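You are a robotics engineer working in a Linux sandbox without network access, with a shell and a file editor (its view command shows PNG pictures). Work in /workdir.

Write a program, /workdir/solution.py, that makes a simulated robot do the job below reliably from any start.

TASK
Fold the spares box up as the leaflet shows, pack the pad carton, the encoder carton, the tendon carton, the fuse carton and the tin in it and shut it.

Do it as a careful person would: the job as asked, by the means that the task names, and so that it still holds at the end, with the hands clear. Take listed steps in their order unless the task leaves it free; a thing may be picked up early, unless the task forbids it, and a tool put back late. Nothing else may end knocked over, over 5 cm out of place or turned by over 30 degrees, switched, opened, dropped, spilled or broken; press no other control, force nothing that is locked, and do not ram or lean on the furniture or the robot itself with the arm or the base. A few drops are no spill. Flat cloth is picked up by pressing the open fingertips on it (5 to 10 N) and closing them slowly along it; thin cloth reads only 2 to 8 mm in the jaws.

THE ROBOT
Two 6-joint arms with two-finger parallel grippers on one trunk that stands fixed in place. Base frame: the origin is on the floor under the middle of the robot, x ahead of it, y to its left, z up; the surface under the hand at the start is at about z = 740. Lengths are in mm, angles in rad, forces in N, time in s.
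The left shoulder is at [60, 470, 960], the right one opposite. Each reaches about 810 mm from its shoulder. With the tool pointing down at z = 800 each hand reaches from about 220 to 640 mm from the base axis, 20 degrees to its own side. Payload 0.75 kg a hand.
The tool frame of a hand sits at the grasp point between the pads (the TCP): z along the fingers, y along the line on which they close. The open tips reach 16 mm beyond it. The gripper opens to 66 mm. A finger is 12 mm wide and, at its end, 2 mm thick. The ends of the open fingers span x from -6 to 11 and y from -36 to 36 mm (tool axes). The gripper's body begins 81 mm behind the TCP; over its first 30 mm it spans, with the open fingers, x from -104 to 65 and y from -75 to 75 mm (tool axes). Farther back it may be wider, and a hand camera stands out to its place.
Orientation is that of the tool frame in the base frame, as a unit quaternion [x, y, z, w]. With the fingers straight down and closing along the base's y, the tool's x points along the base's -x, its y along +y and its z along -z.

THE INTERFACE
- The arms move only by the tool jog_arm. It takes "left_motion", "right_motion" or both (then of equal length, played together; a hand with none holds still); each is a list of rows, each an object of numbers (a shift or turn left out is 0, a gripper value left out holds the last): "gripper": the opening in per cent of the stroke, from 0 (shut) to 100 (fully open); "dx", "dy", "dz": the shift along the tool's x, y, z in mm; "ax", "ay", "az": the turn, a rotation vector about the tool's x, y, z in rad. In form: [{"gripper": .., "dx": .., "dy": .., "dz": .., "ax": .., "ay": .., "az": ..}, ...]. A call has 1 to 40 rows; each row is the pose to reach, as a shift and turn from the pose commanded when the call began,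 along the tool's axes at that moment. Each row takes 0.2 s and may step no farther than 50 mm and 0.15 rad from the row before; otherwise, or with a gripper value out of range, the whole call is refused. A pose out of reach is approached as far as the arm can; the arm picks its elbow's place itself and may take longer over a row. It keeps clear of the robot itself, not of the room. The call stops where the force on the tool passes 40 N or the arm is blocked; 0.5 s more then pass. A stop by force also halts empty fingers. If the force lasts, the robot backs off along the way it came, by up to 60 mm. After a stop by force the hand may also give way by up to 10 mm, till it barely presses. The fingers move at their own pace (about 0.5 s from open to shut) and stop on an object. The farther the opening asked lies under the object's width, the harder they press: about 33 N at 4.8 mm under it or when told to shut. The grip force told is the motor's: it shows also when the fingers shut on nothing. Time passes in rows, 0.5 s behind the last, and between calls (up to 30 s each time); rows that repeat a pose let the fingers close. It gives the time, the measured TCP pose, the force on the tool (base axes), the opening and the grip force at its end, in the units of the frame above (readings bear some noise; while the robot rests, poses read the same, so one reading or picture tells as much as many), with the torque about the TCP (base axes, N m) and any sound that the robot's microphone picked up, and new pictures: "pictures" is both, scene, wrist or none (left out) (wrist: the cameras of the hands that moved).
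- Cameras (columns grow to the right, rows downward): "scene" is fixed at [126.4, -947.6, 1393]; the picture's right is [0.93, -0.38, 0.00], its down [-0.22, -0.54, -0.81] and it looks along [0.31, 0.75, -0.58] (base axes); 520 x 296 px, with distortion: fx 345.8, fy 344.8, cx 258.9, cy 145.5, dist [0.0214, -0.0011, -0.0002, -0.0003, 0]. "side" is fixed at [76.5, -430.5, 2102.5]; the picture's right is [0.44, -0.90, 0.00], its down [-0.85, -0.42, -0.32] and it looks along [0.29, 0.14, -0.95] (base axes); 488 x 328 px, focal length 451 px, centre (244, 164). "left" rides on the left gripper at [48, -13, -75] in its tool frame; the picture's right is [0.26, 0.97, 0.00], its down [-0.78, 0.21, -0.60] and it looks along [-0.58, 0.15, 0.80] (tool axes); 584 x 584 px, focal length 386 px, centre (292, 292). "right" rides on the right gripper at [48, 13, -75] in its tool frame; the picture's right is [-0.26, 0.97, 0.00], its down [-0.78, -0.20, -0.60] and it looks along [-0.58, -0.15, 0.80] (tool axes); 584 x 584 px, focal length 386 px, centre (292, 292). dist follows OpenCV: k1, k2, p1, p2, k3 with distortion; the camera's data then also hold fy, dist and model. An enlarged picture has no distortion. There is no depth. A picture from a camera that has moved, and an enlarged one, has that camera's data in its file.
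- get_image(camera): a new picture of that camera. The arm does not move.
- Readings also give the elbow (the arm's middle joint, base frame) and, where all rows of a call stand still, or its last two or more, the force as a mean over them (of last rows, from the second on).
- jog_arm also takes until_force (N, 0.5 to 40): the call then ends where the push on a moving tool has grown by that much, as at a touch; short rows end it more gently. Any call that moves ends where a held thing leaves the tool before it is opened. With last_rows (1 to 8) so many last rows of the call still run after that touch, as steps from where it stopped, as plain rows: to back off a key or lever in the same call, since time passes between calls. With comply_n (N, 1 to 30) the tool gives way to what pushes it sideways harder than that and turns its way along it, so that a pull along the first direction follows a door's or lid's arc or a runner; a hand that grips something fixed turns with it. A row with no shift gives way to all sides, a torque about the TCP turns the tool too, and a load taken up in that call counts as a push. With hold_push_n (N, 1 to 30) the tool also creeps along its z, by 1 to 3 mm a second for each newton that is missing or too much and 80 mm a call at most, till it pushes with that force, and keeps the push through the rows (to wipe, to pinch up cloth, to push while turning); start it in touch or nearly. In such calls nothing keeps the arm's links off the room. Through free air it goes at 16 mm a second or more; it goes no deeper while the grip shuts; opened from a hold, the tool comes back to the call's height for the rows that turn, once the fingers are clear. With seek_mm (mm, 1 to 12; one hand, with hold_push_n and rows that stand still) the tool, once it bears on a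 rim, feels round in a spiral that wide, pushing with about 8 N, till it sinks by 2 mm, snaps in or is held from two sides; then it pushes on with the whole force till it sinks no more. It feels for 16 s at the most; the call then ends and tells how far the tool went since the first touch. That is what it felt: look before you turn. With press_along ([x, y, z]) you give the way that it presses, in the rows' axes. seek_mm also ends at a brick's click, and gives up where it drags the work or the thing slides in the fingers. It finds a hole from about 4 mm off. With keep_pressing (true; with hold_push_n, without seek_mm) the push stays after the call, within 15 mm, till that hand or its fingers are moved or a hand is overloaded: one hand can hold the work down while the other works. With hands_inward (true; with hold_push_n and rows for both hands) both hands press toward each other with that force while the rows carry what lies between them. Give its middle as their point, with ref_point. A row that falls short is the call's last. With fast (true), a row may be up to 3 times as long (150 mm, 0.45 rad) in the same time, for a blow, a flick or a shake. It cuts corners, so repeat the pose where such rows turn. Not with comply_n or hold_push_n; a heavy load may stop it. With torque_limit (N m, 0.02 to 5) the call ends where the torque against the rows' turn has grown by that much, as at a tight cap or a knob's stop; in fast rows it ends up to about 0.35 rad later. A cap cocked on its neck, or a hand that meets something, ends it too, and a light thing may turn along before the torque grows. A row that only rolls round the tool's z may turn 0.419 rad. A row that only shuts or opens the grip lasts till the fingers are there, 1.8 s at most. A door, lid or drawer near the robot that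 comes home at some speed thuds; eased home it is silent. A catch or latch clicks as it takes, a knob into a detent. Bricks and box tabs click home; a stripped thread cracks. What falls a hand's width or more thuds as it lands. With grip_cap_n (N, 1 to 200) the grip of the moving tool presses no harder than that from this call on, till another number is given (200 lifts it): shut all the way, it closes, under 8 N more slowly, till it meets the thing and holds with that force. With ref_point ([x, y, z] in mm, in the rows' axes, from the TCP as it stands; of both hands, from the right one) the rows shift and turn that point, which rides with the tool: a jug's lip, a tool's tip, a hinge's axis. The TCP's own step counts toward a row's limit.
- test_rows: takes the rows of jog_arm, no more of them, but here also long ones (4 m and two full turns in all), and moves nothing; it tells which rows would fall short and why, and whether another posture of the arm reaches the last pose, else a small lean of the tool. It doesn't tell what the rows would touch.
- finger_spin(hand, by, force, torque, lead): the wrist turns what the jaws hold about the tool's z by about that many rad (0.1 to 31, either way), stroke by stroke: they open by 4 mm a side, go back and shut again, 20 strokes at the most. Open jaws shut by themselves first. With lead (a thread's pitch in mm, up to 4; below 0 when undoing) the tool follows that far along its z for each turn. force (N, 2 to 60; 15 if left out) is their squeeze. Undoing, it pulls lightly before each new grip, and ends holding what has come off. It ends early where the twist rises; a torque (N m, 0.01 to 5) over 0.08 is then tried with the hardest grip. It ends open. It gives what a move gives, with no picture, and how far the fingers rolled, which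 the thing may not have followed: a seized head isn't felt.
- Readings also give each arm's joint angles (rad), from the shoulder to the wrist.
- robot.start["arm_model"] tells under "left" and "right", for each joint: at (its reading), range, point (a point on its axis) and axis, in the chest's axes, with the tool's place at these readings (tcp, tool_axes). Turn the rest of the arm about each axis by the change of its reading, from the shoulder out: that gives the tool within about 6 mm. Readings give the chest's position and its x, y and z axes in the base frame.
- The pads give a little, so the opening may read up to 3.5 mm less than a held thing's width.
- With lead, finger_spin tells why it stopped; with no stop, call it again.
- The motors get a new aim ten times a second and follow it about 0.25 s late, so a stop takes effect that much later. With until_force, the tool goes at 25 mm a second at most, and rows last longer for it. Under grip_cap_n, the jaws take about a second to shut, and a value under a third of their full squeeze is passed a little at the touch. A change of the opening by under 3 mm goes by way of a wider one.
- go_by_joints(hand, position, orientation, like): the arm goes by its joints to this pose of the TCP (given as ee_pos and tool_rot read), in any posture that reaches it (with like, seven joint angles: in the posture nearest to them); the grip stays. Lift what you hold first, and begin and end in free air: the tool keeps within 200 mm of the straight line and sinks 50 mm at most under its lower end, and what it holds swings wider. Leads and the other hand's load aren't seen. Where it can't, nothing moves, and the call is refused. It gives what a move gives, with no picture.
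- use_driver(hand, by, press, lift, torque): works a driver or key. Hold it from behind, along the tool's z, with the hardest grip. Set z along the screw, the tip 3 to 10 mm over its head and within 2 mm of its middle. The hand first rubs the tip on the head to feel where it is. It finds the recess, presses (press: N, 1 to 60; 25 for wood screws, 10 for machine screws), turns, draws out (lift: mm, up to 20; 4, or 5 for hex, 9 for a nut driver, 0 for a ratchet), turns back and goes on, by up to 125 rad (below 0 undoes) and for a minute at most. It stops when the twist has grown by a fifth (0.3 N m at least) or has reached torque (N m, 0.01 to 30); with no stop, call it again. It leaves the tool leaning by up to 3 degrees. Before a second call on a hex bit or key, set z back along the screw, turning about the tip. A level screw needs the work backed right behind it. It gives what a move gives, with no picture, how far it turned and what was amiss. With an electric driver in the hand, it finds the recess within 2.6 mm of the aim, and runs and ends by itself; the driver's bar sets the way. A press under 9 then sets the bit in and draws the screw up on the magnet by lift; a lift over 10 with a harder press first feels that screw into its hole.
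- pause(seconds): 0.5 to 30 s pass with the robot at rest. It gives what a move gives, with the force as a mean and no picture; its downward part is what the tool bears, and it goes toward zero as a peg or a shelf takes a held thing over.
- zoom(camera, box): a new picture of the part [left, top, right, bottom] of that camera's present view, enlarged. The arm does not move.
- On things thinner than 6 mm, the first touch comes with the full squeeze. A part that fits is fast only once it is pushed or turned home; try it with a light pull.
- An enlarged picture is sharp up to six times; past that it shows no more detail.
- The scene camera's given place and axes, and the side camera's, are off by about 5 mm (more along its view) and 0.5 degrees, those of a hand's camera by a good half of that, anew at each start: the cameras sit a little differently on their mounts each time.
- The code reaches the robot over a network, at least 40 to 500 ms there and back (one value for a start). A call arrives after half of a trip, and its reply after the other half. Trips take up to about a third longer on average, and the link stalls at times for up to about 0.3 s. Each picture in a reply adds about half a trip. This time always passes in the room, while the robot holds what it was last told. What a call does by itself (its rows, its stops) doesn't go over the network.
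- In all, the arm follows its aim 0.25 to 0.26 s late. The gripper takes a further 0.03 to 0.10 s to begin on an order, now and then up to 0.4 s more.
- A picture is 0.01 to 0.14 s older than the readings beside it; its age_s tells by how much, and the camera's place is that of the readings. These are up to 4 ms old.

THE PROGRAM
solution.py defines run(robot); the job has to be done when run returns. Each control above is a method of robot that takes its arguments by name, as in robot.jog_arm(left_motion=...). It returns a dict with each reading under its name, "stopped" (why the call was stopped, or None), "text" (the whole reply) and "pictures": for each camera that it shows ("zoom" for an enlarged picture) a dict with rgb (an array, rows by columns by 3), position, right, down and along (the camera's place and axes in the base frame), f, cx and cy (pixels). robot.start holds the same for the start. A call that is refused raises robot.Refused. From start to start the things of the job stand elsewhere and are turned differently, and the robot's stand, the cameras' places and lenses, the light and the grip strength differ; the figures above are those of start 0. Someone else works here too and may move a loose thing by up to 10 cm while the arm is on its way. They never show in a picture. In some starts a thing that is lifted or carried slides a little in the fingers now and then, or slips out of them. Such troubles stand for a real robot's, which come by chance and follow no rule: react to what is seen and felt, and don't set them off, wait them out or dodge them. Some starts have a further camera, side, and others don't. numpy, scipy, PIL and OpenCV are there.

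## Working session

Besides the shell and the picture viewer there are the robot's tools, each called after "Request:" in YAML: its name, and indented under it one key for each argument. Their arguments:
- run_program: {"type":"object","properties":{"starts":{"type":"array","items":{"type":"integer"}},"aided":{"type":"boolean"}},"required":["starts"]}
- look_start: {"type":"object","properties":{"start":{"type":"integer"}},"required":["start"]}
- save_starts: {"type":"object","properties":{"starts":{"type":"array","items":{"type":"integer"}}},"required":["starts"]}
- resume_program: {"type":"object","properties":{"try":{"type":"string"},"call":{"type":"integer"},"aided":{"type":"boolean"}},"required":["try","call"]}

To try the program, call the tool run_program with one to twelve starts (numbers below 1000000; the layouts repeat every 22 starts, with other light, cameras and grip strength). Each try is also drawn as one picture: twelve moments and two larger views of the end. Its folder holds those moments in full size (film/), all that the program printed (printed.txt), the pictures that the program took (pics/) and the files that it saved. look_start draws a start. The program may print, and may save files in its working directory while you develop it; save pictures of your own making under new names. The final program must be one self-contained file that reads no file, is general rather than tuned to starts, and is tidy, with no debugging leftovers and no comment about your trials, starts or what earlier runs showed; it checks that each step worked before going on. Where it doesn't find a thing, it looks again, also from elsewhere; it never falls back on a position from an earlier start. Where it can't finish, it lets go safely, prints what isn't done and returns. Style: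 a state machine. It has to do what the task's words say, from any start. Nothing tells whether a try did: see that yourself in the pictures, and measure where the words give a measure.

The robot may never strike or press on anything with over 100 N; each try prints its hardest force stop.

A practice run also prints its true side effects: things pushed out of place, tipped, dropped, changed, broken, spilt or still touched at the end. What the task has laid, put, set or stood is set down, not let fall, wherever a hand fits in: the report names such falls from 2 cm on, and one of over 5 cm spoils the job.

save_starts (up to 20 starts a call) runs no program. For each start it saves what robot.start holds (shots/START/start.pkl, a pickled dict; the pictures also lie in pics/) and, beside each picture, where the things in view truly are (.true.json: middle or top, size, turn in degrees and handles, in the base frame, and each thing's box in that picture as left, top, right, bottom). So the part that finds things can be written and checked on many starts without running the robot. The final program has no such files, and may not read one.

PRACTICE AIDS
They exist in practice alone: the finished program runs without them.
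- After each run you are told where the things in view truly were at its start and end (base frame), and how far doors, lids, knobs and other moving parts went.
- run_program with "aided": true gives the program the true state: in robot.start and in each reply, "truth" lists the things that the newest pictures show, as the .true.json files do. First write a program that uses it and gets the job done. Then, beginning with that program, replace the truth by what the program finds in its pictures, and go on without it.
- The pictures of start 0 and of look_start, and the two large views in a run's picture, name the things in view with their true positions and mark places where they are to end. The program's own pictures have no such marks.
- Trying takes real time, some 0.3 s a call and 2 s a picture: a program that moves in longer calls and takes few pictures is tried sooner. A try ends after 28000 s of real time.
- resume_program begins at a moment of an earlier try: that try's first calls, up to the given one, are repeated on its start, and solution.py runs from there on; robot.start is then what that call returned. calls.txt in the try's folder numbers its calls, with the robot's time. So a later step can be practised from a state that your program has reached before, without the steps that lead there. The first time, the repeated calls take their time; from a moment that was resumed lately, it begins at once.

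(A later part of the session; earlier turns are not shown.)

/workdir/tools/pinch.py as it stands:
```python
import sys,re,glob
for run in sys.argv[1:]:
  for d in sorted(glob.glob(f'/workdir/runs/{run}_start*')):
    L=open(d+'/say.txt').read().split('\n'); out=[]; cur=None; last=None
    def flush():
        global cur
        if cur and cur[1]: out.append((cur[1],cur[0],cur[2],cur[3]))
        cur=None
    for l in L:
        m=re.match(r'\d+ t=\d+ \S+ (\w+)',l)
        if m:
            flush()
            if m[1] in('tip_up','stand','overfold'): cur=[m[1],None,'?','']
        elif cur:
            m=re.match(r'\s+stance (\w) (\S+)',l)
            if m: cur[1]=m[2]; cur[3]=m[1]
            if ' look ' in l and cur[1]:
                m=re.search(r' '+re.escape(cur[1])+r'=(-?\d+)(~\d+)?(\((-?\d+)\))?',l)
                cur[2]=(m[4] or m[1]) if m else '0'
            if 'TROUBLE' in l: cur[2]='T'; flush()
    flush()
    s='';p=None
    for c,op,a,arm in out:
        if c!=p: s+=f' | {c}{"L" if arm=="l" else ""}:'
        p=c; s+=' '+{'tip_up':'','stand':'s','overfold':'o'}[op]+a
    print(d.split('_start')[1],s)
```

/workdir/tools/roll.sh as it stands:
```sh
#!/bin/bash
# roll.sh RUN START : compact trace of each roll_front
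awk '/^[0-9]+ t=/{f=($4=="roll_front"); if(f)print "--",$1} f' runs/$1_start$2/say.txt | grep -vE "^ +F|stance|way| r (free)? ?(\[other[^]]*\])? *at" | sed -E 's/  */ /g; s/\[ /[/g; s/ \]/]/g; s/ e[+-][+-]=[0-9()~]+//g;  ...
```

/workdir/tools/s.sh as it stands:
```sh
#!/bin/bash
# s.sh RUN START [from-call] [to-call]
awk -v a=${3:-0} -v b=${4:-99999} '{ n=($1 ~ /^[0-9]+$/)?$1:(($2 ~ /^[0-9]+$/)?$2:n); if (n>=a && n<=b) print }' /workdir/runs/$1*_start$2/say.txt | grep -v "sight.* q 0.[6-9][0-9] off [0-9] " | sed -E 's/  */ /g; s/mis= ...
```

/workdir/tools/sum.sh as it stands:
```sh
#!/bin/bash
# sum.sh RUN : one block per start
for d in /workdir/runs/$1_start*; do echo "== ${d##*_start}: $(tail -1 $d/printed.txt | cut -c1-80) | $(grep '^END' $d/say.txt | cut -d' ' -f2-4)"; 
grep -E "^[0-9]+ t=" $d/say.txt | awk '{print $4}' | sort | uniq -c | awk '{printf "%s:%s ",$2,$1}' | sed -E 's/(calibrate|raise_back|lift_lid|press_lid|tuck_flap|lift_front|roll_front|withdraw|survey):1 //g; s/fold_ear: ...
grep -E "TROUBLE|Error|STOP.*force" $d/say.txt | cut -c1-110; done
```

```bash
cd /workdir; R=$(ls runs | tail -1 | cut -c1-3); echo $R; tools/sum.sh $R; python3 tools/pinch.py $R
```

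```text
095
== 116: The box is folded, packed and shut. | 693 None t=1466
hold:3 overfold:4 slide:4 stand:5 survey:3 tip_up:11 transfer:10 withdraw:3 
  TROUBLE 467 stand the right hand has not got the card
  TROUBLE 682 survey the box does not look as it should
== 117: The box is folded, packed and shut. | 632 None t=1219
hold:3 overfold:4 slide:4 stand:7 survey:3 tip_up:9 transfer:8 withdraw:3 
  TROUBLE 423 stand the right hand has not got the card
  TROUBLE 442 stand the right hand has not got the card
== 118: The box is folded, packed and shut. | 725 None t=1247
hold:3 overfold:4 slide:6 stand:4 tip_up:11 transfer:10 
== 119: The box is folded, packed and shut. | 605 None t=1231
hold:3 overfold:4 slide:3 stand:5 tip_up:9 transfer:8 
== 123: The box is folded, packed and shut. | 727 None t=1475
hold:3 overfold:4 slide:9 stand:7 survey:4 tip_up:10 transfer:9 withdraw:4 
  TROUBLE 136 slide the right hand has not got the card
  TROUBLE 194 stand the right hand has not got the card
  TROUBLE 455 stand the right hand has not got the card
== 125: Not done: the packing; shutting the lid. | 857 pack t=1528
hold:5 overfold:4 roll_front:2 search:6 slide:5 stand:5 survey:8 tip_up:9 transfer:9 withdraw:9 
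  STOP 155 stopped in row 2 (right hand): the force on the tool passed its limit at 40 N (the reading [[1.5, -
  TROUBLE 155 overfold stopped in row 2 (right hand): the force on the tool passed its limit at 40 N (the read
  TROUBLE 628 transfer the encoder carton is not where it was
  TROUBLE 680 search the encoder carton is nowhere to be seen
  TROUBLE 699 transfer the encoder carton is not where it was
  TROUBLE 751 search the encoder carton is nowhere to be seen
  TROUBLE 774 transfer the encoder carton is not where it was
  TROUBLE 826 search the encoder carton is nowhere to be seen
  TROUBLE 846 transfer the encoder carton is not where it was
== 126: The box is folded, packed and shut. | 571 None t=1124
hold:3 overfold:4 slide:2 stand:5 tip_up:9 transfer:6 
== 127: The box is folded, packed and shut. | 632 None t=1256
hold:3 overfold:4 slide:6 stand:5 survey:3 tip_up:11 transfer:7 withdraw:3 
  TROUBLE 77 slide the right hand has not got the card
  TROUBLE 93 slide the right hand has not got the card
== 129: Not done: the back wall; the packing; shutting the lid. | 635 fold_back t=1220
hold:3 overfold:4 raise_back:4 slide:7 stand:5 survey:4 tip_up:13 transfer:3 withdraw:5 
  TROUBLE 576 raise_back the box does not look as it should
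  TROUBLE 589 raise_back the box does not look as it should
  TROUBLE 604 raise_back the box does not look as it should
  TROUBLE 617 raise_back the box does not look as it should
== 87: The box is folded, packed and shut. | 623 None t=1316
hold:3 overfold:4 press_lid:2 slide:3 stand:6 survey:3 tip_up:11 transfer:6 withdraw:2 
  TROUBLE 78 stand the right hand has not got the card
== 91: The box is folded, packed and shut. | 748 None t=1350
hold:3 overfold:4 slide:5 stand:7 survey:3 tip_up:11 transfer:8 withdraw:3 
  TROUBLE 404 stand the right hand has not got the card
  TROUBLE 523 stand the right hand has not got the card
== 92: The box is folded, packed and shut. | 885 None t=1576
hold:5 overfold:4 roll_front:3 slide:8 stand:5 survey:2 tip_up:14 transfer:8 withdraw:2 
  TROUBLE 181 tip_up the right hand can't reach [470. -48. 742.]
116  | s+: 20 40 | s-: 22 41 s73 o82 | s+: s74 o79 | innerL: -1 0 | w-: 11 37 s65 o91 | w+: 29 59 o90 | flap: 31 sT s58
117  | s-: 26 45 s70 o81 | s+: 26 44 s75 o81 | innerL: 9 21 | w-: 32 s67 o90 | w+: 32 s68 o93 | flap: 33 sT sT s59
118  | s+: 26 40 | s-: 27 44 s65 o79 | s+: s77 o82 | innerL: -1 -0 | w-: 11 38 s67 o91 | w+: 30 59 o92 | flap: 35 s59
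119  | s-: 19 30 s57 o80 | s+: 27 51 s75 o83 | innerL: -1 -1 | w-: 33 s67 o90 | w+: 33 s69 o93 | flap: 32 s60
123  | s+: 26 45 | s-: 24 44 sT s70 o82 | s+: s73 o82 | innerL: 5 11 | w-: 13 40 sT s68 o91 | w+: 31 s69 o93 | flap: 32 s58
125  | s-: 12 32 s76 oT | s+: 26 42 s74 o80 | innerL: 1 4 | w-: 32 s67 o89 | w+: 32 s68 o94 | flap: 33 s59
126  | s-: 13 34 s73 o81 | s+: 28 51 s73 o83 | innerL: 2 4 | w-: 31 s67 o91 | w+: 31 s68 o93 | flap: 33 s59
127  | s-: 25 43 s67 o80 | s+: 25 44 s76 o82 | innerL: 6 13 | w-: 16 41 s65 o91 | w+: 30 55 s68 o92 | flap: 32 s55
129  | s-: 18 36 s65 o82 | s+: 25 43 s76 o82 | innerL: 2 9 | w-: 12 39 s64 o89 | w+: 27 48 s64 o91 | flap: 0 4 33 s59
87  | s-: 13 33 sT s73 o81 | s+: 19 39 s76 o80 | innerL: 2 5 | w-: 10 37 s67 o89 | w+: 28 57 s68 o93 | flap: 33 s53
91  | s-: 15 34 s67 o80 | s+: 23 41 s76 o80 | innerL: 2 12 | w-: 12 35 sT s64 o89 | w+: 28 56 s69 o92 | flap: 29 sT s59
92  | s-: 12 19 25 30 s58 s70 o80 | s+: T 25 43 s73 o83 | innerL: -1 -1 | w-: 27 57 s68 o90 | w+: 33 61 o93 | flap: 32 s60
```

```bash
cd /workdir; tools/roll.sh 095 129 | head -60; grep -n "heard" runs/095_start129/say.txt | head; W=170 tools/s.sh 095 129 330 600 | grep -E "t=|look|TROUBLE" | sed -E 's/ w[+-]=[0-9()~]+//g' | awk 'NR<14 || NR>60' | head -40
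```

```text
-- 284
284 t=576 fold_front roll_front
 285 l free at [192.4 90.7] d [3.5 0.4 3.7] w=65.9/66 | s+=82 s-=82 i11 r23 f41 [355.0, -46.0, 741.0] 0
 286 look l err [-1. 3.3 1.1] f43(41) r-0(23) i34(12) s+=81 s-=82
 287 l free at [170.3 41.6] d [1. -1.4 1.9] w=65.9/66 | s+=82 s-=82 i11 r23 f41 [355.0, -46.0, 741.0] 0
 288 l at [101.2 62.7] d [2.8 -1.5 0.3] w=65.8/66 | s+=81 s-=82 i13 r30 f77 [355.0, -46.0, 741.0] 0
 289 l at [97.4 59.6] d [2.3 1.1 0.6] w=65.9/66 | s-=82 i16 r35 f76 [355.0, -46.0, 741.0] 0
 290 l at [88.8 55.2] d [2.1 -0.3 0.8] w=65.9/66 | s-=82 i18 r40 f79 [355.0, -46.0, 741.0] 0
 291 l at [85.7 50.1] d [0.9 2.1 1.6] w=65.9/66 | s-=82 i21 r47 f79 [355.0, -46.0, 741.0] 0
 292 l at [74.3 46.5] d [0.9 -2.8 1.8] w=57.8/57 | s-=81 i23 r50 f85 [355.0, -46.0, 741.0] 0
 293 l at [72. 42.4] d [0.5 -0.8 1.6] w=49.6/49 | s-=82 i38 r51 f84 [355.0, -46.0, 741.0] 0
 STOP 294 stopped in row 2 (left hand): the held thing left the tool; the commanded pose is now the [[5.1, -4.
 298 l at [72.4 37.7] d [-1.3 -0.5 0.2] w=44.8/44 | s-=82 i58 r46 f85 [355.0, -46.0, 741.0] 0
 299 l at [71.4 35.8] d [-2.8 -1.8 0.9] w=41.0/40 | s-=83 i68 r44 f86 [355.0, -46.0, 741.0] 0
 STOP 300 stopped in row 2 (left hand): the held thing left the tool; the commanded pose is now the [[3.5, -4.
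 304 l at [72.4 31.] d [-2.7 -1.1 -1.2] w=36.3/36 | s-=84 i87 r40 f87 [356.0, -46.0, 741.0] 0
 305 l at [72.4 30.4] d [-2.7 -1.3 -0.5] w=33.7/34 | s-=84 i89 r42 f87 [356.0, -46.0, 741.0] 0
 309 l at [74. 28.2] d [-3.2 -0.4 0.2] w=29.3/29 | s+=85 s-=85 i97 r43 f88 [356.0, -45.0, 741.0] 0
 STOP 310 stopped in row 1 (left hand): the held thing left the tool; the commanded pose is now the [[8.1, -8.
 STOP 313 stopped in row 2 (left hand): the held thing left the tool; the commanded pose is now the [[-5.1, 7.
 STOP 314 stopped (left hand): the held thing left the tool; the commanded pose is now the measured [[-3.1, 2.
 316 l at [73.7 25.2] d [1.4 -2.6 -0.4] w=24.7/24 | s+=86 s-=86 i107 r42 f88 [361.0, -46.0, 742.0] 0
 STOP 317 stopped in row 7 (left hand): the held thing left the tool; the commanded pose is now the [[11.7, -1
 320 l at [80.3 9.3] d [1.8 -0.6 -0.7] w=14.6/14 | s+=88 s-=88 i121 r51 f90 [363.0, -44.0, 741.0] 0
 321 l at [84. 3.8] d [0.6 1.2 -5.2] w=8.5/7 | s+=88 s-=88 i121 r58 f90 [362.0, -43.0, 742.0] 0
 323 l at [84.4 4.1] d [0.5 1.6 -4.9] w=13.4/13 | s+=88 s-=88 i118 r56 f90 [362.0, -41.0, 742.0] 0
 STOP 324 stopped in row 2 (left hand): the held thing left the tool; the commanded pose is now the [[-13.2, 1
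 327 l at [84.9 4.5] d [1.4 2.1 -4.5] w=9.8/9 | s+=88 s-=88 i119 r58 f90 [363.0, -42.0, 741.0] 0
 STOP 334 stopped in row 4 (left hand): the held thing left the tool; the commanded pose is now the [[-14.4, 1
 334 heard: click, click
 336 l at [85.2 7.4] d [3.6 2.4 -1.6] w=8.4/9 | s+=89 s-=89 i101 r79 f89 [362.0, -42.0, 742.0] 0
 342 l at [84.6 25.9] d [0. -0.6 -0.7] w=65.9/66 | s+=83 s-=83 i69 r43 f52 [360.0, -42.0, 741.0] 0
 343 l free at [92.7 117.4] d [1.3 -2.4 0.8] w=65.9/66 | s+=83 s-=83 i69 r42 f52 [360.0, -43.0, 742.0] 0
 344 look l err [3.1 31.1 -0.2] f89(52) r78(43) i102(69) s+=89(83) s-=89(83)
196:   334 heard: click, click
 330 r free [other w=9.9 g=2.8] at [-56.6 84.2 70.1] d [-1.6 1.2 2.1] w=0/0 g=24 | s+=88 s-=88 inner=119.4 rim=59.3 front=90.5 [362, -42]
 331 r free [other w=9.9 g=3.5] at [-55.1 81.8 65.2] d [-0.1 -1.2 -2.8] w=0/0 g=24.5 | s+=88 s-=88 inner=119.4 rim=59.3 front=90.5 [362, -42]
 332 r [other w=9.9 g=2.9] at [-54.5 79.5 56.7] d [0.5 -3.5 -0.3] w=0/0 g=24.6 | s+=88 s-=88 inner=119.4 rim=59.3 front=90.5 [362, -42]
 333 r [other w=9.4 g=2.2] at [-53.9 80.5 56.] d [1.1 -2.5 2.] w=0/0 g=24.7 | s+=88 s-=88 inner=117 rim=62.4 front=90.4 [362, -41]
 336 l at [23.6 85.2 7.4] d [3.6 2.4 -1.6] w=8.4/9 g=13.7 | s+=89 s-=89 inner=101.2 rim=79.2 front=89.7 [362, -42]
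 338 r [other w=12.7 g=0.6] at [-52.3 79.7 54.4] d [2.7 -3.3 0.4] w=0/0 g=24.4 | s+=89 s-=89 inner=101.3 rim=78.3 front=90.1 [362, -43]
 339 r [other w=8.6 g=14.3] at [-52.4 82.5 64.6] d [2.6 -0.5 -1.4] w=0/0 g=24.2 | s+=89 s-=89 inner=101.8 rim=78.5 front=89.8 [362, -44]
 340 r free [other w=8.6 g=14.9] at [-75. 80.1 106.5] d [-1. -0.9 -3.5] w=0/0 g=24.5 | s+=89 s-=89 inner=103.2 rim=77.2 front=89.9 [362, -44]
 341 r free [other w=8.6 g=14.6] at [-32. -359.1 216.9] d [-1.1 -2.4 -3.1] w=0/0 g=24.5 | s+=88 s-=88 inner=107.1 rim=73.1 front=90 [363, -44]
 342 l at [20. 84.6 25.9] d [0. -0.6 -0.7] w=65.9/66 g=0 | s+=83 s-=83 inner=69.3 rim=43 front=52.6 [360, -42]
 343 l free at [21.3 92.7 117.4] d [1.3 -2.4 0.8] w=65.9/66 g=0.1 | s+=83 s-=83 inner=69.1 rim=42.9 front=52.4 [360, -43]
 344 look l mis=[255] box [363.1 -11.9 1.8] err [3.1 31.1 -0.2] front=89(52) rim=78(43) inner=102(69) s+=89(83) s-=89(83)
344 t=657 lid_flaps slide [385. -42. -0.]
 516 look r mis=[129] box [384.9 -38.8 -2.1] err [-1.1 27.2 -0.1] front=89(50) rim=78(42) inner=102(69) s+=89(82) s-=87(82)
 524 look r box [384.1 -37.3 -1.] err [-1.9 28.7 0.] front=89(50) rim=78(42) inner=102(69) s+=89(82) s-=86(82)
524 t=950 lid_flaps tip_up ['flap']
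 526 look r mis=[1014] box [385.2 -37.3 -0.7] err [-0.8 28.7 0.3] front=89 rim=78 inner=102 s+=89(82) s-=86(82)
 537 look r box [383.4 -58.7 -1.4] err [1.4 0.3 -0.4] front=89 rim=78 inner=102 flap=6(0) s+=89 s-=86
537 t=976 lid_flaps tip_up ['flap']
 539 look r box [381.6 -58.1 -1.1] err [-0.4 0.9 -0.1] front=89 rim=78 inner=102 s+=89(82) s-=86(82)
 549 look r box [380.4 -63. -1.6] err [-0.6 -1. 0.4] front=89 rim=78(42) inner=102 flap=9(4) s+=89(82) s-=86
549 t=999 lid_flaps tip_up ['flap']
 551 look r box [382.8 -61.4 -1.9] err [1.8 0.6 0.1] front=89 rim=78 inner=102 flap=8(4) s+=89(82) s-=86
 560 look r box [381.2 -62.4 -1.9] err [0.2 -0.4 0.1] front=89 rim=78 inner=102 flap=35(33) s+=89 s-=86
560 t=1022 lid_flaps stand flap 105
 562 look r box [381.5 -61.9 -1.9] err [0.5 0.1 0.1] front=89 rim=78 inner=102 flap=34 s+=89(82) s-=86
 573 look r box [384.1 -62. -2.2] err [0.1 0. -0.2] front=89 rim=78 inner=102 flap=59 s+=89 s-=86
573 t=1047 back raise_back
 576 look l mis=[4603] box [388. -64.8 -2.5] err [4. -2.8 -0.5] front=89(50) rim=78(42) inner=102(69) flap=59 s+=89(82) s-=86(82)
 TROUBLE 576 raise_back the box does not look as it should
576 t=1053 back withdraw
577 t=1057 back survey
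 583 look srl mis=[617, 0, 0] box [384.4 -60.9 -2.2] err [0.4 1.1 -0.2] front=89(50) rim=78(42) inner=102(69) flap=59 s+=89(82) e+-=82~5(84) s-=85(82)
 586 look r box [384.3 -61. -2.2] err [0.3 1. -0.2] front=89 rim=78 inner=102(69) flap=59 s+=89(82) s-=85(82)
586 t=1077 back raise_back
 589 look l mis=[4154] box [388.7 -61.1 -2.3] err [4.7 0.9 -0.3] front=89(50) rim=78(42) inner=102(69) flap=59 s+=89(82) s-=85(82)
 TROUBLE 589 raise_back the box does not look as it should
589 t=1083 back withdraw
590 t=1087 back survey
 596 look srl mis=[408, 0, 672] box [383.8 -61. -1.9] err [-0.2 1. 0.1] front=89(50) rim=78(42) inner=102(69) flap=58 s+=89(82) e+-=83~6 s-=85(82)
```

```bash
cd /workdir && W=170 tools/s.sh 095 125 600 705 | sed -E 's/ (w|s)[+-]=[0-9()~]+//g; s/front=.*//' | head -50; grep -n "encoder\|spot" runs/095_start125/say.txt | head -20 | cut -c1-150; cat src/e_table.py
```

```text
 606 look r box [396.8 -41.8 -0.7] err [2.8 -0.8 0.3] 
606 t=1102 pack transfer l pad carton lean 20 [363.3 -81.4 -4.7] True
626 t=1129 pack transfer l encoder carton lean 36 [424.2 -92.1 -1.6] True
 TROUBLE 628 transfer the encoder carton is not where it was
628 t=1136 pack withdraw
629 t=1141 pack survey
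 635 look srl mis=[0, 0, 0] box [390.5 -42.6 -0.3] err [2.5 -1.6 -0.3] 
 637 look r box [390.6 -42.6 -0.4] err [2.6 -1.6 -0.4] 
 638 look r box [390.7 -42.6 -0.4] err [2.7 -1.6 -0.4] 
 639 look r box [390.7 -42.6 -0.4] err [2.7 -1.6 -0.4] 
639 t=1159 pack search encoder carton
 spot enc 0.37 [283, 219]
 spot enc 0.37 [283, 219]
 spot enc 0.37 [283, 219]
 spot enc 0.37 [283, 219]
 spot enc 0.37 [283, 219]
 spot enc 0.37 [283, 219]
 spot enc 0.37 [283, 219]
 spot enc 0.37 [283, 219]
 spot enc 0.37 [283, 219]
 spot enc 0.37 [283, 219]
 spot enc 0.37 [283, 219]
 spot enc 0.37 [283, 219]
 spot enc 0.37 [283, 219]
 spot enc 0.37 [283, 219]
 spot enc 0.37 [283, 219]
 spot enc 0.37 [283, 219]
 spot enc 0.37 [283, 219]
 spot enc 0.37 [283, 219]
 spot enc 0.37 [283, 219]
 spot enc 0.37 [283, 219]
 spot enc 0.37 [283, 219]
 TROUBLE 680 search the encoder carton is nowhere to be seen
680 t=1216 pack withdraw
681 t=1218 pack survey
 687 look srl mis=[0, 0, 0] box [390.4 -42. -0.3] err [2.4 -1. -0.3] 
 689 look r box [390.4 -41.9 -0.4] err [2.4 -0.9 -0.4] 
 690 look r box [390.3 -41.9 -0.4] err [2.3 -0.9 -0.4] 
 691 look r box [390.3 -41.9 -0.4] err [2.3 -0.9 -0.4] 
691 t=1232 pack search encoder carton
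 spot enc 0.45 [283, 219]
 spot enc 0.45 [283, 219]
 spot enc 0.83 [285. 219.] [283, 219]
696 t=1242 pack transfer l encoder carton lean 36 [418. -92. -1.6] True
 TROUBLE 699 transfer the encoder carton is not where it was
699 t=1251 pack withdraw
700 t=1256 pack survey
15:   spot pad 0.28 [289.   1.] [287.0, 0.0]
16:   spot enc 0.83 [383.  28.] [380.0, 30.0]
17:   spot ten 0.53 [421. 140.] [416.0, 139.0]
18:   spot fus 0.23 [549.  54.] [547.0, 55.0]
19:   spot tin 0.34 [608. -97.] [607.0, -98.0]
26:66 t=116 fold_sides transfer l encoder carton lean 0 [285.  220.    1.4] False
27:   68 sight encoder carton [381.8  29.2 140.3] q 0.89 off 1 err [ 1.8 -0.8] -1
28:   73 sight encoder carton [381.8  29.2 140.3] q 0.90 off 0 err [ 1.8 -0.8] -1
393:626 t=1129 pack transfer l encoder carton lean 36 [424.2 -92.1  -1.6] True
394:  TROUBLE 628 transfer the encoder carton is not where it was
401:639 t=1159 pack search encoder carton
402:   spot enc 0.37  [283.0, 219.0]
403:   spot enc 0.37  [283.0, 219.0]
404:   spot enc 0.37  [283.0, 219.0]
405:   spot enc 0.37  [283.0, 219.0]
406:   spot enc 0.37  [283.0, 219.0]
407:   spot enc 0.37  [283.0, 219.0]
408:   spot enc 0.37  [283.0, 219.0]
409:   spot enc 0.37  [283.0, 219.0]
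410:   spot enc 0.37  [283.0, 219.0]
# ---------------------------------------------------------------- the table and the things to pack

class Item:
    """A thing to pack. Its frame lies under its middle, with x along its length."""

    def __init__(self, name, size, slot, colour):
        self.name, self.size, self.slot, self.colour = name, vec(*size), vec(*slot), colour
        self.round = name == "tin"
        self.radius = size[0] / 2 if self.round else np.hypot(*size[:2]) / 2
        self.place = None               # (x, y, yaw), once it is found
        self.base = 0.0                 # the height of what it lies on
        self.refuted = []               # places where it seemed to be but was not
        self.packed = False
        if self.round:
            outline = [(cosd(a) / 2, sind(a) / 2) for a in range(0, 360, 30)]
        else:
            outline = list(itertools.product((-0.5, 0, 0.5), repeat=2))
        self.top = np.array([(x, y, 1.0) for x, y in outline]) * self.size

    def points(self, place=None):
        """Points of its top and bottom."""
        place = self.place if place is None else place
        return carry(on_table(place, self.base), np.vstack([self.top, self.top * (1, 1, 0)]))

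    def find(self, view, centre, reach, step, allowed=None):
        """Looks for it within reach of the centre; gives its place and how well that matches (1 at best)."""
        evidence = self.colour(view) * 1.0 - view.ground
        matcher = Matcher([(view, evidence)], centre, self.radius + 65, reach, step)
        barred = 0 if allowed is None else np.where(allowed(matcher.places), 0, 1e9)
        trials = []
        for yaw in (0,) if self.round else np.arange(0, np.pi, step / 50):
            solid = self.points((*centre, yaw))[:len(self.top) if self.round else None]
            score, place = matcher.best(matcher.scores([solid], rim=int(np.ceil(9 / step))) - barred)
            trials.append((score, *place, yaw))
        return vec(*max(trials)[1:]), max(trials)[0]

    def share(self, view, mask, place):
        """How much of its top, if it lay at the place, would be in the view's mask."""
        top = carry(on_table(place, self.base), self.top * (0.8, 0.8, 1))
        return np.mean(view.sample(mask * 1.0, view.project(top), 0))


def make_items():
    """Each with its length, width and height, its place (x, y, yaw) in the box, and its colour."""
    return [
        Item("pad carton", (62, 40, 19), (-33, -40, np.pi / 2), lambda v: (v.red > 0.35) & (v.yellow < 0.4)),
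        Item("encoder carton", (48, 42, 20), (28, -50, np.pi / 2), lambda v: (v.red < -0.2) & (v.yellow < -0.33)),
        Item("tendon carton", (55, 36, 18), (-33, 33, np.pi / 2),
             lambda v: (v.red < -0.2) & (v.yellow > -0.2) & (v.yellow < 0.35)),
        Item("fuse carton", (50, 28, 18), (28, 43, 0), lambda v: (v.yellow > 0.4) & (v.red > 0.03)),
        Item("tin", (43, 43, 18), (28, 1, 0), lambda v: v.white),
    ]


class Table:
    """A map of the table top, gathered from pictures."""

    STEP = 5
    GRID = level_grid((475, -175), (325, 625), STEP)

    def __init__(self):
        self.seen_bare, self.seen_white, self.covered = np.zeros((3, *self.GRID.shape[:2]), np.uint8)
        self.bare = self.known = self.seen_bare > 0
        self.clutter = np.zeros((0, 3))                         # points on what may stand to the right of the work
        self.front, self.end = 150.0, 450.0                     # x of its near edge, y of its left end
        self.foot = np.full(self.GRID.shape[1], 600.0)          # x of the leaflet's foot, for each y

    def note(self, view, box):
        for seen, mask in ((self.seen_bare, view.bare), (self.seen_white, view.white)):
            seen |= cv2.morphologyEx((view.plan(mask, self.GRID) > 0.7).astype(np.uint8), cv2.MORPH_OPEN, kernel(3))
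        self.covered = self.footprint([box])
        _, parts = cv2.connectedComponents(self.seen_bare | cv2.dilate(self.covered, kernel(7)))
        self.bare = (self.seen_bare > 0) & (parts == np.median(parts[self.covered > 0]))
        x, y = self.GRID[..., 0], self.GRID[..., 1]
        self.front = np.percentile(np.where(self.bare, x, 400).min(axis=0)[np.abs(y[0] + 150) < 300], 10)
        self.end = np.percentile(np.where(self.bare, y, 0).max(axis=1)[np.abs(x[:, 0] - 430) < 170], 80)
        sheet = cv2.morphologyEx(self.seen_white & ~self.bare & (x > 560) & (y < self.end), cv2.MORPH_CLOSE, kernel(3))
        _, parts, sizes, _ = cv2.connectedComponentsWithStats(sheet)
        self.foot = np.where((sheet > 0) & (sizes[parts, cv2.CC_STAT_AREA] > 150), x, 900).min(axis=0)
        self.known = cv2.morphologyEx(self.bare | self.covered, cv2.MORPH_CLOSE, kernel(15)) > 0
        unknown = (self.holds(self.GRID, 30) & (y < -440) & (x < 700) & ~self.known)[::4, ::4]
        self.clutter = np.vstack([self.GRID[::4, ::4][unknown] + Z * height for height in (30, 80)])

    def cells(self, points):
        """The rows and columns of the map that points lie in."""
        index = np.rint((np.asarray(points)[..., :2] - self.GRID[0, 0, :2]) / self.STEP).astype(int)
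        return tuple(np.moveaxis(np.clip(index, 0, np.subtract(self.GRID.shape[:2], 1)), -1, 0))

    def paint(self, solids):
        mask = np.zeros(self.GRID.shape[:2], np.uint8)
        for points in solids:
            cv2.fillConvexPoly(mask, cv2.convexHull(np.column_stack(self.cells(points)[::-1]).astype(np.int32)), 1)
        return mask

    def footprint(self, boxes):
        """The cells that the flat blank covers in any of these poses."""
        return self.paint([carry(box, panel[3]) for box in boxes for panel in PANELS.values()])

    def holds(self, points, margin=0.0):
        """Whether points lie over the table, in front of the leaflet."""
        x, y = points[..., 0], points[..., 1]
        return (x > self.front + margin) & (y < self.end - margin) & (x < self.foot[self.cells(points)[1]] - margin)

    def leaflet(self):
        """Points on the leaflet, which leans away from the robot."""
        feet = np.column_stack([self.foot, self.GRID[0, :, 1], np.full(len(self.foot), TABLE)])[::4]
        return np.vstack([feet[feet[:, 0] < 790] + (0.4 * z, 0, z) for z in range(0, 270, 22)])

    def room(self, taken):
        """Each cell's distance from the taken cells and from what is not known as table."""
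        return distance_transform_edt((self.known > taken) & self.holds(self.GRID) & (self.GRID[..., 1] > -480)) * self.STEP
```

```bash
cd /workdir && cat src/h_carry.py
```

```text
# ---------------------------------------------------------------- carrying the cartons and the tin

LEANS = (0, 10, -10, 20, -20, 28, -28, 36, -36, 43, -43, 49, -49)
DEAD_END = 25                   # the cost of setting a thing where it can't be packed from


class Grasp:
    """A hand on an item: turned by `spin` from across its width, and leaning round its jaws' line."""

    def __init__(self, arm, item, spin, lean):
        self.arm, self.item, self.spin = arm, item, np.radians(spin)
        self.width = item.size[0 if abs(sind(spin)) > 0.7 else 1]
        self.wide = min(STROKE, self.width + 22)
        self.hand = on_table((0, 0, self.spin), 11.5 - TABLE) @ hand_pose((0, 0, 0), -Z, Y) @ turn(Y, np.radians(lean)) @ pose(6 * Z)
        self.cost = abs(lean) / 15

    def at(self, place, height):
        return on_table(place, height) @ self.hand

    def descent(self, place):
        return [self.at(place, height) for height in (0, 35, 70)]


class Carrying(Folding):
    """Finds the loose things, sets them aside, and lays them in the box."""

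    def in_box(self, item):
        """The item's outline in the box frame."""
        return carry(np.linalg.inv(self.tracker.box), item.points())

    def lay(self, item, place):
        item.place = place
        item.base = CARD * self.table.footprint([self.tracker.box])[self.table.cells(place)] * (np.abs(self.in_box(item)[:, 1]).max() < 200)

    def spot(self, item, views):
        """Looks for an item all over the table; tells whether the views show it."""
        grid = self.table.GRID + Z * item.size[2] / 2

        def beyond(place, distance):
            return np.linalg.norm(grid[..., :2] - place[:2], axis=-1) > distance

        def in_reach(places):
            return self.table.holds(places, 5) & (places[..., 0] < 720) & (places[..., 1] > -460)

        allowed = np.all([in_reach(grid)] + [beyond(place, 35) for place in item.refuted], axis=0)
        found = [(None, 0)]
        for view in views:
            colour = view.plan(item.colour(view), grid)
            likely = (cv2.blur(colour, (7, 7)) - cv2.blur(colour, (21, 21))) * allowed
            for _ in range(4):
                if likely.max() > 0.2:
                    centre = grid[np.unravel_index(likely.argmax(), likely.shape)]
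                    found.append(item.find(view, centre[:2], 24, 3, in_reach))
                    likely *= beyond(centre, 45)
        place, quality = max(found, key=lambda entry: entry[1])
        if quality > 0.53:
            self.lay(item, place)
        return quality > 0.53

    def look(self, arm):
        """Also notices things that someone has moved."""
        view = super().look(arm)
        for item in self.items:
            if item.place is not None and not item.packed and item.share(view, item.colour(view), item.place) < 0.2:
                place, quality = item.find(view, item.place[:2], 110, 5, self.table.holds)
                if quality > 0.62:
                    self.lay(item, place)
                elif item.share(view, view.bare, item.place) > 0.9:
                    item.place = None
        return view

    def search(self, item):
        """Looks for an item from the scene's camera, then from more and more places of both hands."""
        item.place = None
        for arm in (self.left, self.right) * 3:
            self.make_way(arm)
            if self.spot(item, [self.view()]):
                return
            for centre in self.random.permutation([(350, 250), (560, 200), (450, -60)] if arm is self.left else [(500, -120), (450, -380)]):
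                for q in self.viewpoints(arm, [vec(*centre, TABLE)], 12, (330, 430))[:1]:
                    self.fly(arm, arm.fk(q), margin=40)
                    if self.spot(item, [self.view(arm)]):
                        return
        item.refuted = []
        raise Trouble(f"the {item.name} is nowhere to be seen")

    def sight(self, arm, item):
        """Corrects an item's place by a picture from where the hand is; tells by how far it was off."""
        view, guess = self.view(arm), item.place
        place, _ = item.find(view, guess[:2], 110, 3, self.table.holds)
        place, quality = item.find(view, place[:2], 8, 1.2)
        if quality < 0.46:
            item.refuted.append(guess)
            item.place = None
            raise Trouble(f"the {item.name} is not where it was")
        item.refuted = []
        place[2] = guess[2] + (0 if item.round else wrap(2 * (place[2] - guess[2])) / 2)
        self.lay(item, place)
        return np.abs((place - guess) * (1, 1, 60)).max()

    def grasps(self, item):
        """The ways to pick an item up where it lies, the easiest first: square to it or, failing that, askew."""
        if item.round:
            return self.grasps_at(item, range(0, 360, 15))
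        for skews in ((0,), (-14, 14), (-22, 22)):
            found = self.grasps_at(item, np.add.outer(range(0, 360, 180 if item.size[0] > 56 else 90), skews).flat)
            if found:
                break
        return found

    def grasps_at(self, item, spins):
        """Those (cost, grasp) with these spins that are in reach and have room."""
        found, ways = [], list(itertools.product(spins, LEANS))
        for arm in (self.left, self.right):
            obstacles = self.obstacles(arm, item, planning=True)
            for spin, lean in ways:
                grasp = Grasp(arm, item, spin, lean)
                poses = grasp.descent(item.place)
                cost = arm.strain(poses) + grasp.cost + 2 * (grasp.width > 52)
                if cost < 30 and carry(poses[0], block_points(BODY, 2))[:, 2].min() > TABLE + 5:
                    room = min(gap(hand, hand_blocks(grasp.wide), obstacles) for hand in poses[::2])
                    found += [(cost + cramp(room, 12), grasp)] * int(room > 1)
        return sorted(found, key=lambda entry: entry[0])

    def slot(self, item):
        """The item's place (x, y) in the box: its own, or the nearest free one if another thing has got there."""
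        half = np.abs(rot(Z * item.slot[2]) @ item.size)[:2] / 2
        places = level_grid(item.slot[:2], 100, 4).reshape(-1, 3)[:, :2]
        places = places[np.all(np.abs(places) <= np.maximum((54, 70) - half, np.abs(item.slot[:2])), axis=1)]
        cost = np.linalg.norm(places - item.slot[:2], axis=1)
        for outline in [self.in_box(each)[:, :2] for each in self.items if each.packed]:
            overlap = np.minimum(places + half, outline.max(axis=0)) - np.maximum(places - half, outline.min(axis=0))
            cost += np.maximum(overlap + 1, 0).prod(axis=1)
        return places[cost.argmin()]

    def packing(self, item, box):
        """The easiest way (cost, grasp, place) to lay an item in its slot with the jaws across the box, if any."""
        plans, heading, slot = [], np.arctan2(box[1, 0], box[0, 0]), carry(box, (*self.slot(item), 0))
        for cost, grasp in self.grasps(item):
            for jaws in (np.pi / 2, -np.pi / 2):
                yaw = jaws - grasp.spin
                if item.round or abs(np.sin(yaw - item.slot[2])) < 0.1:
                    place = vec(*slot[:2], heading + yaw)
                    plans.append((cost + grasp.arm.strain(grasp.descent(place)), grasp, place))
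        return sorted((plan for plan in plans if plan[0] < 30), key=lambda plan: plan[0])[:12]

    def pack_plan(self, item):
        plans = []
        for cost, grasp, place in self.packing(item, self.tracker.box):
            obstacles = self.obstacles(grasp.arm, item, planning=True)
            room = min(gap(grasp.at(place, height), hand_blocks(grasp.width + 6), obstacles) for height in (CARD, 30))
            plans += [(cost + cramp(room, 8), grasp, place)] * int(room > -4)
        return min(plans, key=lambda plan: plan[0], default=None)

    def park_plan(self, item, zone, onward):
        """The easiest way (cost, grasp, place) to set an item outside the zone, best where it has an onward plan."""
        table, here = self.table, item.place
        others = table.paint([each.points() for each in self.items if each is not item and each.place is not None])
        room = table.room(zone | cv2.dilate(others, kernel(7)))
        spots = table.GRID[::3, ::3][room[::3, ::3] >= item.size[1] / 2 + 5][:, :2]
        grasps, plans = self.grasps(item), []
        for arm in (self.left, self.right):
            far = np.linalg.norm(spots - arm.shoulder[:2], axis=1)
            toll = (np.maximum(np.abs(far - 440) - 70, 0) / 45) ** 2 + np.linalg.norm(spots - here[:2], axis=1) / 250
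            toll += np.maximum(item.radius + 12 - room[table.cells(spots)], 0) / 12
            chosen = []
            for i in np.argsort(toll):
                if len(chosen) < 8 and all(np.linalg.norm(spots[i] - spots[k]) > 35 for k in chosen):
                    chosen.append(i)
            for cost, grasp in [entry for entry in grasps if entry[1].arm is arm][:5]:
                for i, twist in itertools.product(chosen, np.radians(np.arange(-180, 180, 20))):
                    place = vec(*spots[i], here[2] + twist)
                    edge = room[table.cells(item.points(place))].min()
                    if edge >= 5:
                        total = cost + toll[i] + abs(twist) / 2 + arm.strain([grasp.at(place, 0)]) + cramp(edge)
                        plans += [(total, grasp, place)] * int(total < 60)
        best = None
        for cost, grasp, place in sorted(plans, key=lambda plan: plan[0])[:120]:
            if best is None or cost < best[0] - 2:
                obstacles = self.obstacles(grasp.arm, item, planning=True)
                cost += grasp.arm.strain(grasp.descent(place)) / 10
                cost += cramp(min(gap(grasp.at(place, h), hand_blocks(grasp.wide), obstacles) for h in (0, 45)), 12)
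                item.place = place
                following = onward(item)
                item.place = here
                cost += following[0] / 4 if following else DEAD_END
                best = (cost, grasp, place) if cost < (best[0] if best else np.inf) else best
        return best

    def transfer(self, grasp, place, into_box):
        """Picks an item up and sets it down at the place, unless a close look shows that it has moved."""
        arm, item = grasp.arm, grasp.item
        self.make_way(arm)
        self.fly(arm, grasp.at(item.place, item.base + 65), grasp.wide)
        if self.sight(arm, item) > 14:
            return
        self.move(arm, [grasp.at(item.place, item.base + 28)])
        self.settle(arm)
        if self.sight(arm, item) > 8:
            self.lift(arm, 40)
            return
        self.move(arm, [grasp.at(item.place, item.base)], speed=60)
        self.grip(arm, 0, grip_cap_n=200)
        self.check_load(grasp)
        arm.load = carry(np.linalg.inv(grasp.hand), np.vstack([item.top, item.top * (1, 1, 0)]))
        self.move(arm, [grasp.at(item.place, 32)], speed=80)
        item.place, base = None, CARD * into_box
        self.fly(arm, grasp.at(place, 68 if into_box else 32), margin=11)
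        self.check_load(grasp)
        self.settle(arm, 2)
        self.move(arm, [grasp.at(place, 26 if into_box else 10)], speed=70)
        self.settle(arm)
        self.move(arm, [grasp.at(place, base + 0.5)], speed=30)
        self.check_load(grasp)
        arm.load, item.place, item.base, item.packed = None, place, base, into_box
        self.grip(arm, min(STROKE, arm.width + (8 if into_box else 18)))
        self.lift(arm, 70)

    @staticmethod
    def check_load(grasp):
        if np.abs(grasp.item.size - grasp.arm.width).min() > 7:
            grasp.arm.load = None
            raise Trouble(f"the {grasp.item.name} is not in the jaws")
```

```bash
cd /workdir; ls; wc -l src/*; cat ex/all.py
```

```text
b
build.py
ex
old
out
pics
runs
shots
solution.py
src
src_085
src_086
start0
tools
   101 src/a_geom.py
   320 src/b_arm.py
    98 src/c_box.py
   354 src/d_vision.py
   111 src/e_table.py
   213 src/f_rig.py
   569 src/g_moves.py
   223 src/h_carry.py
   296 src/i_job.py
   122 src/z_dev.py
  2407 total
STOP_AT = lambda g: sum(g.tries[s] for s in Job.STEPS) > 9 or g.robot.t > 2400
VERBOSE=('roll_front','tuck_flap','pinch','stand','overfold')
```

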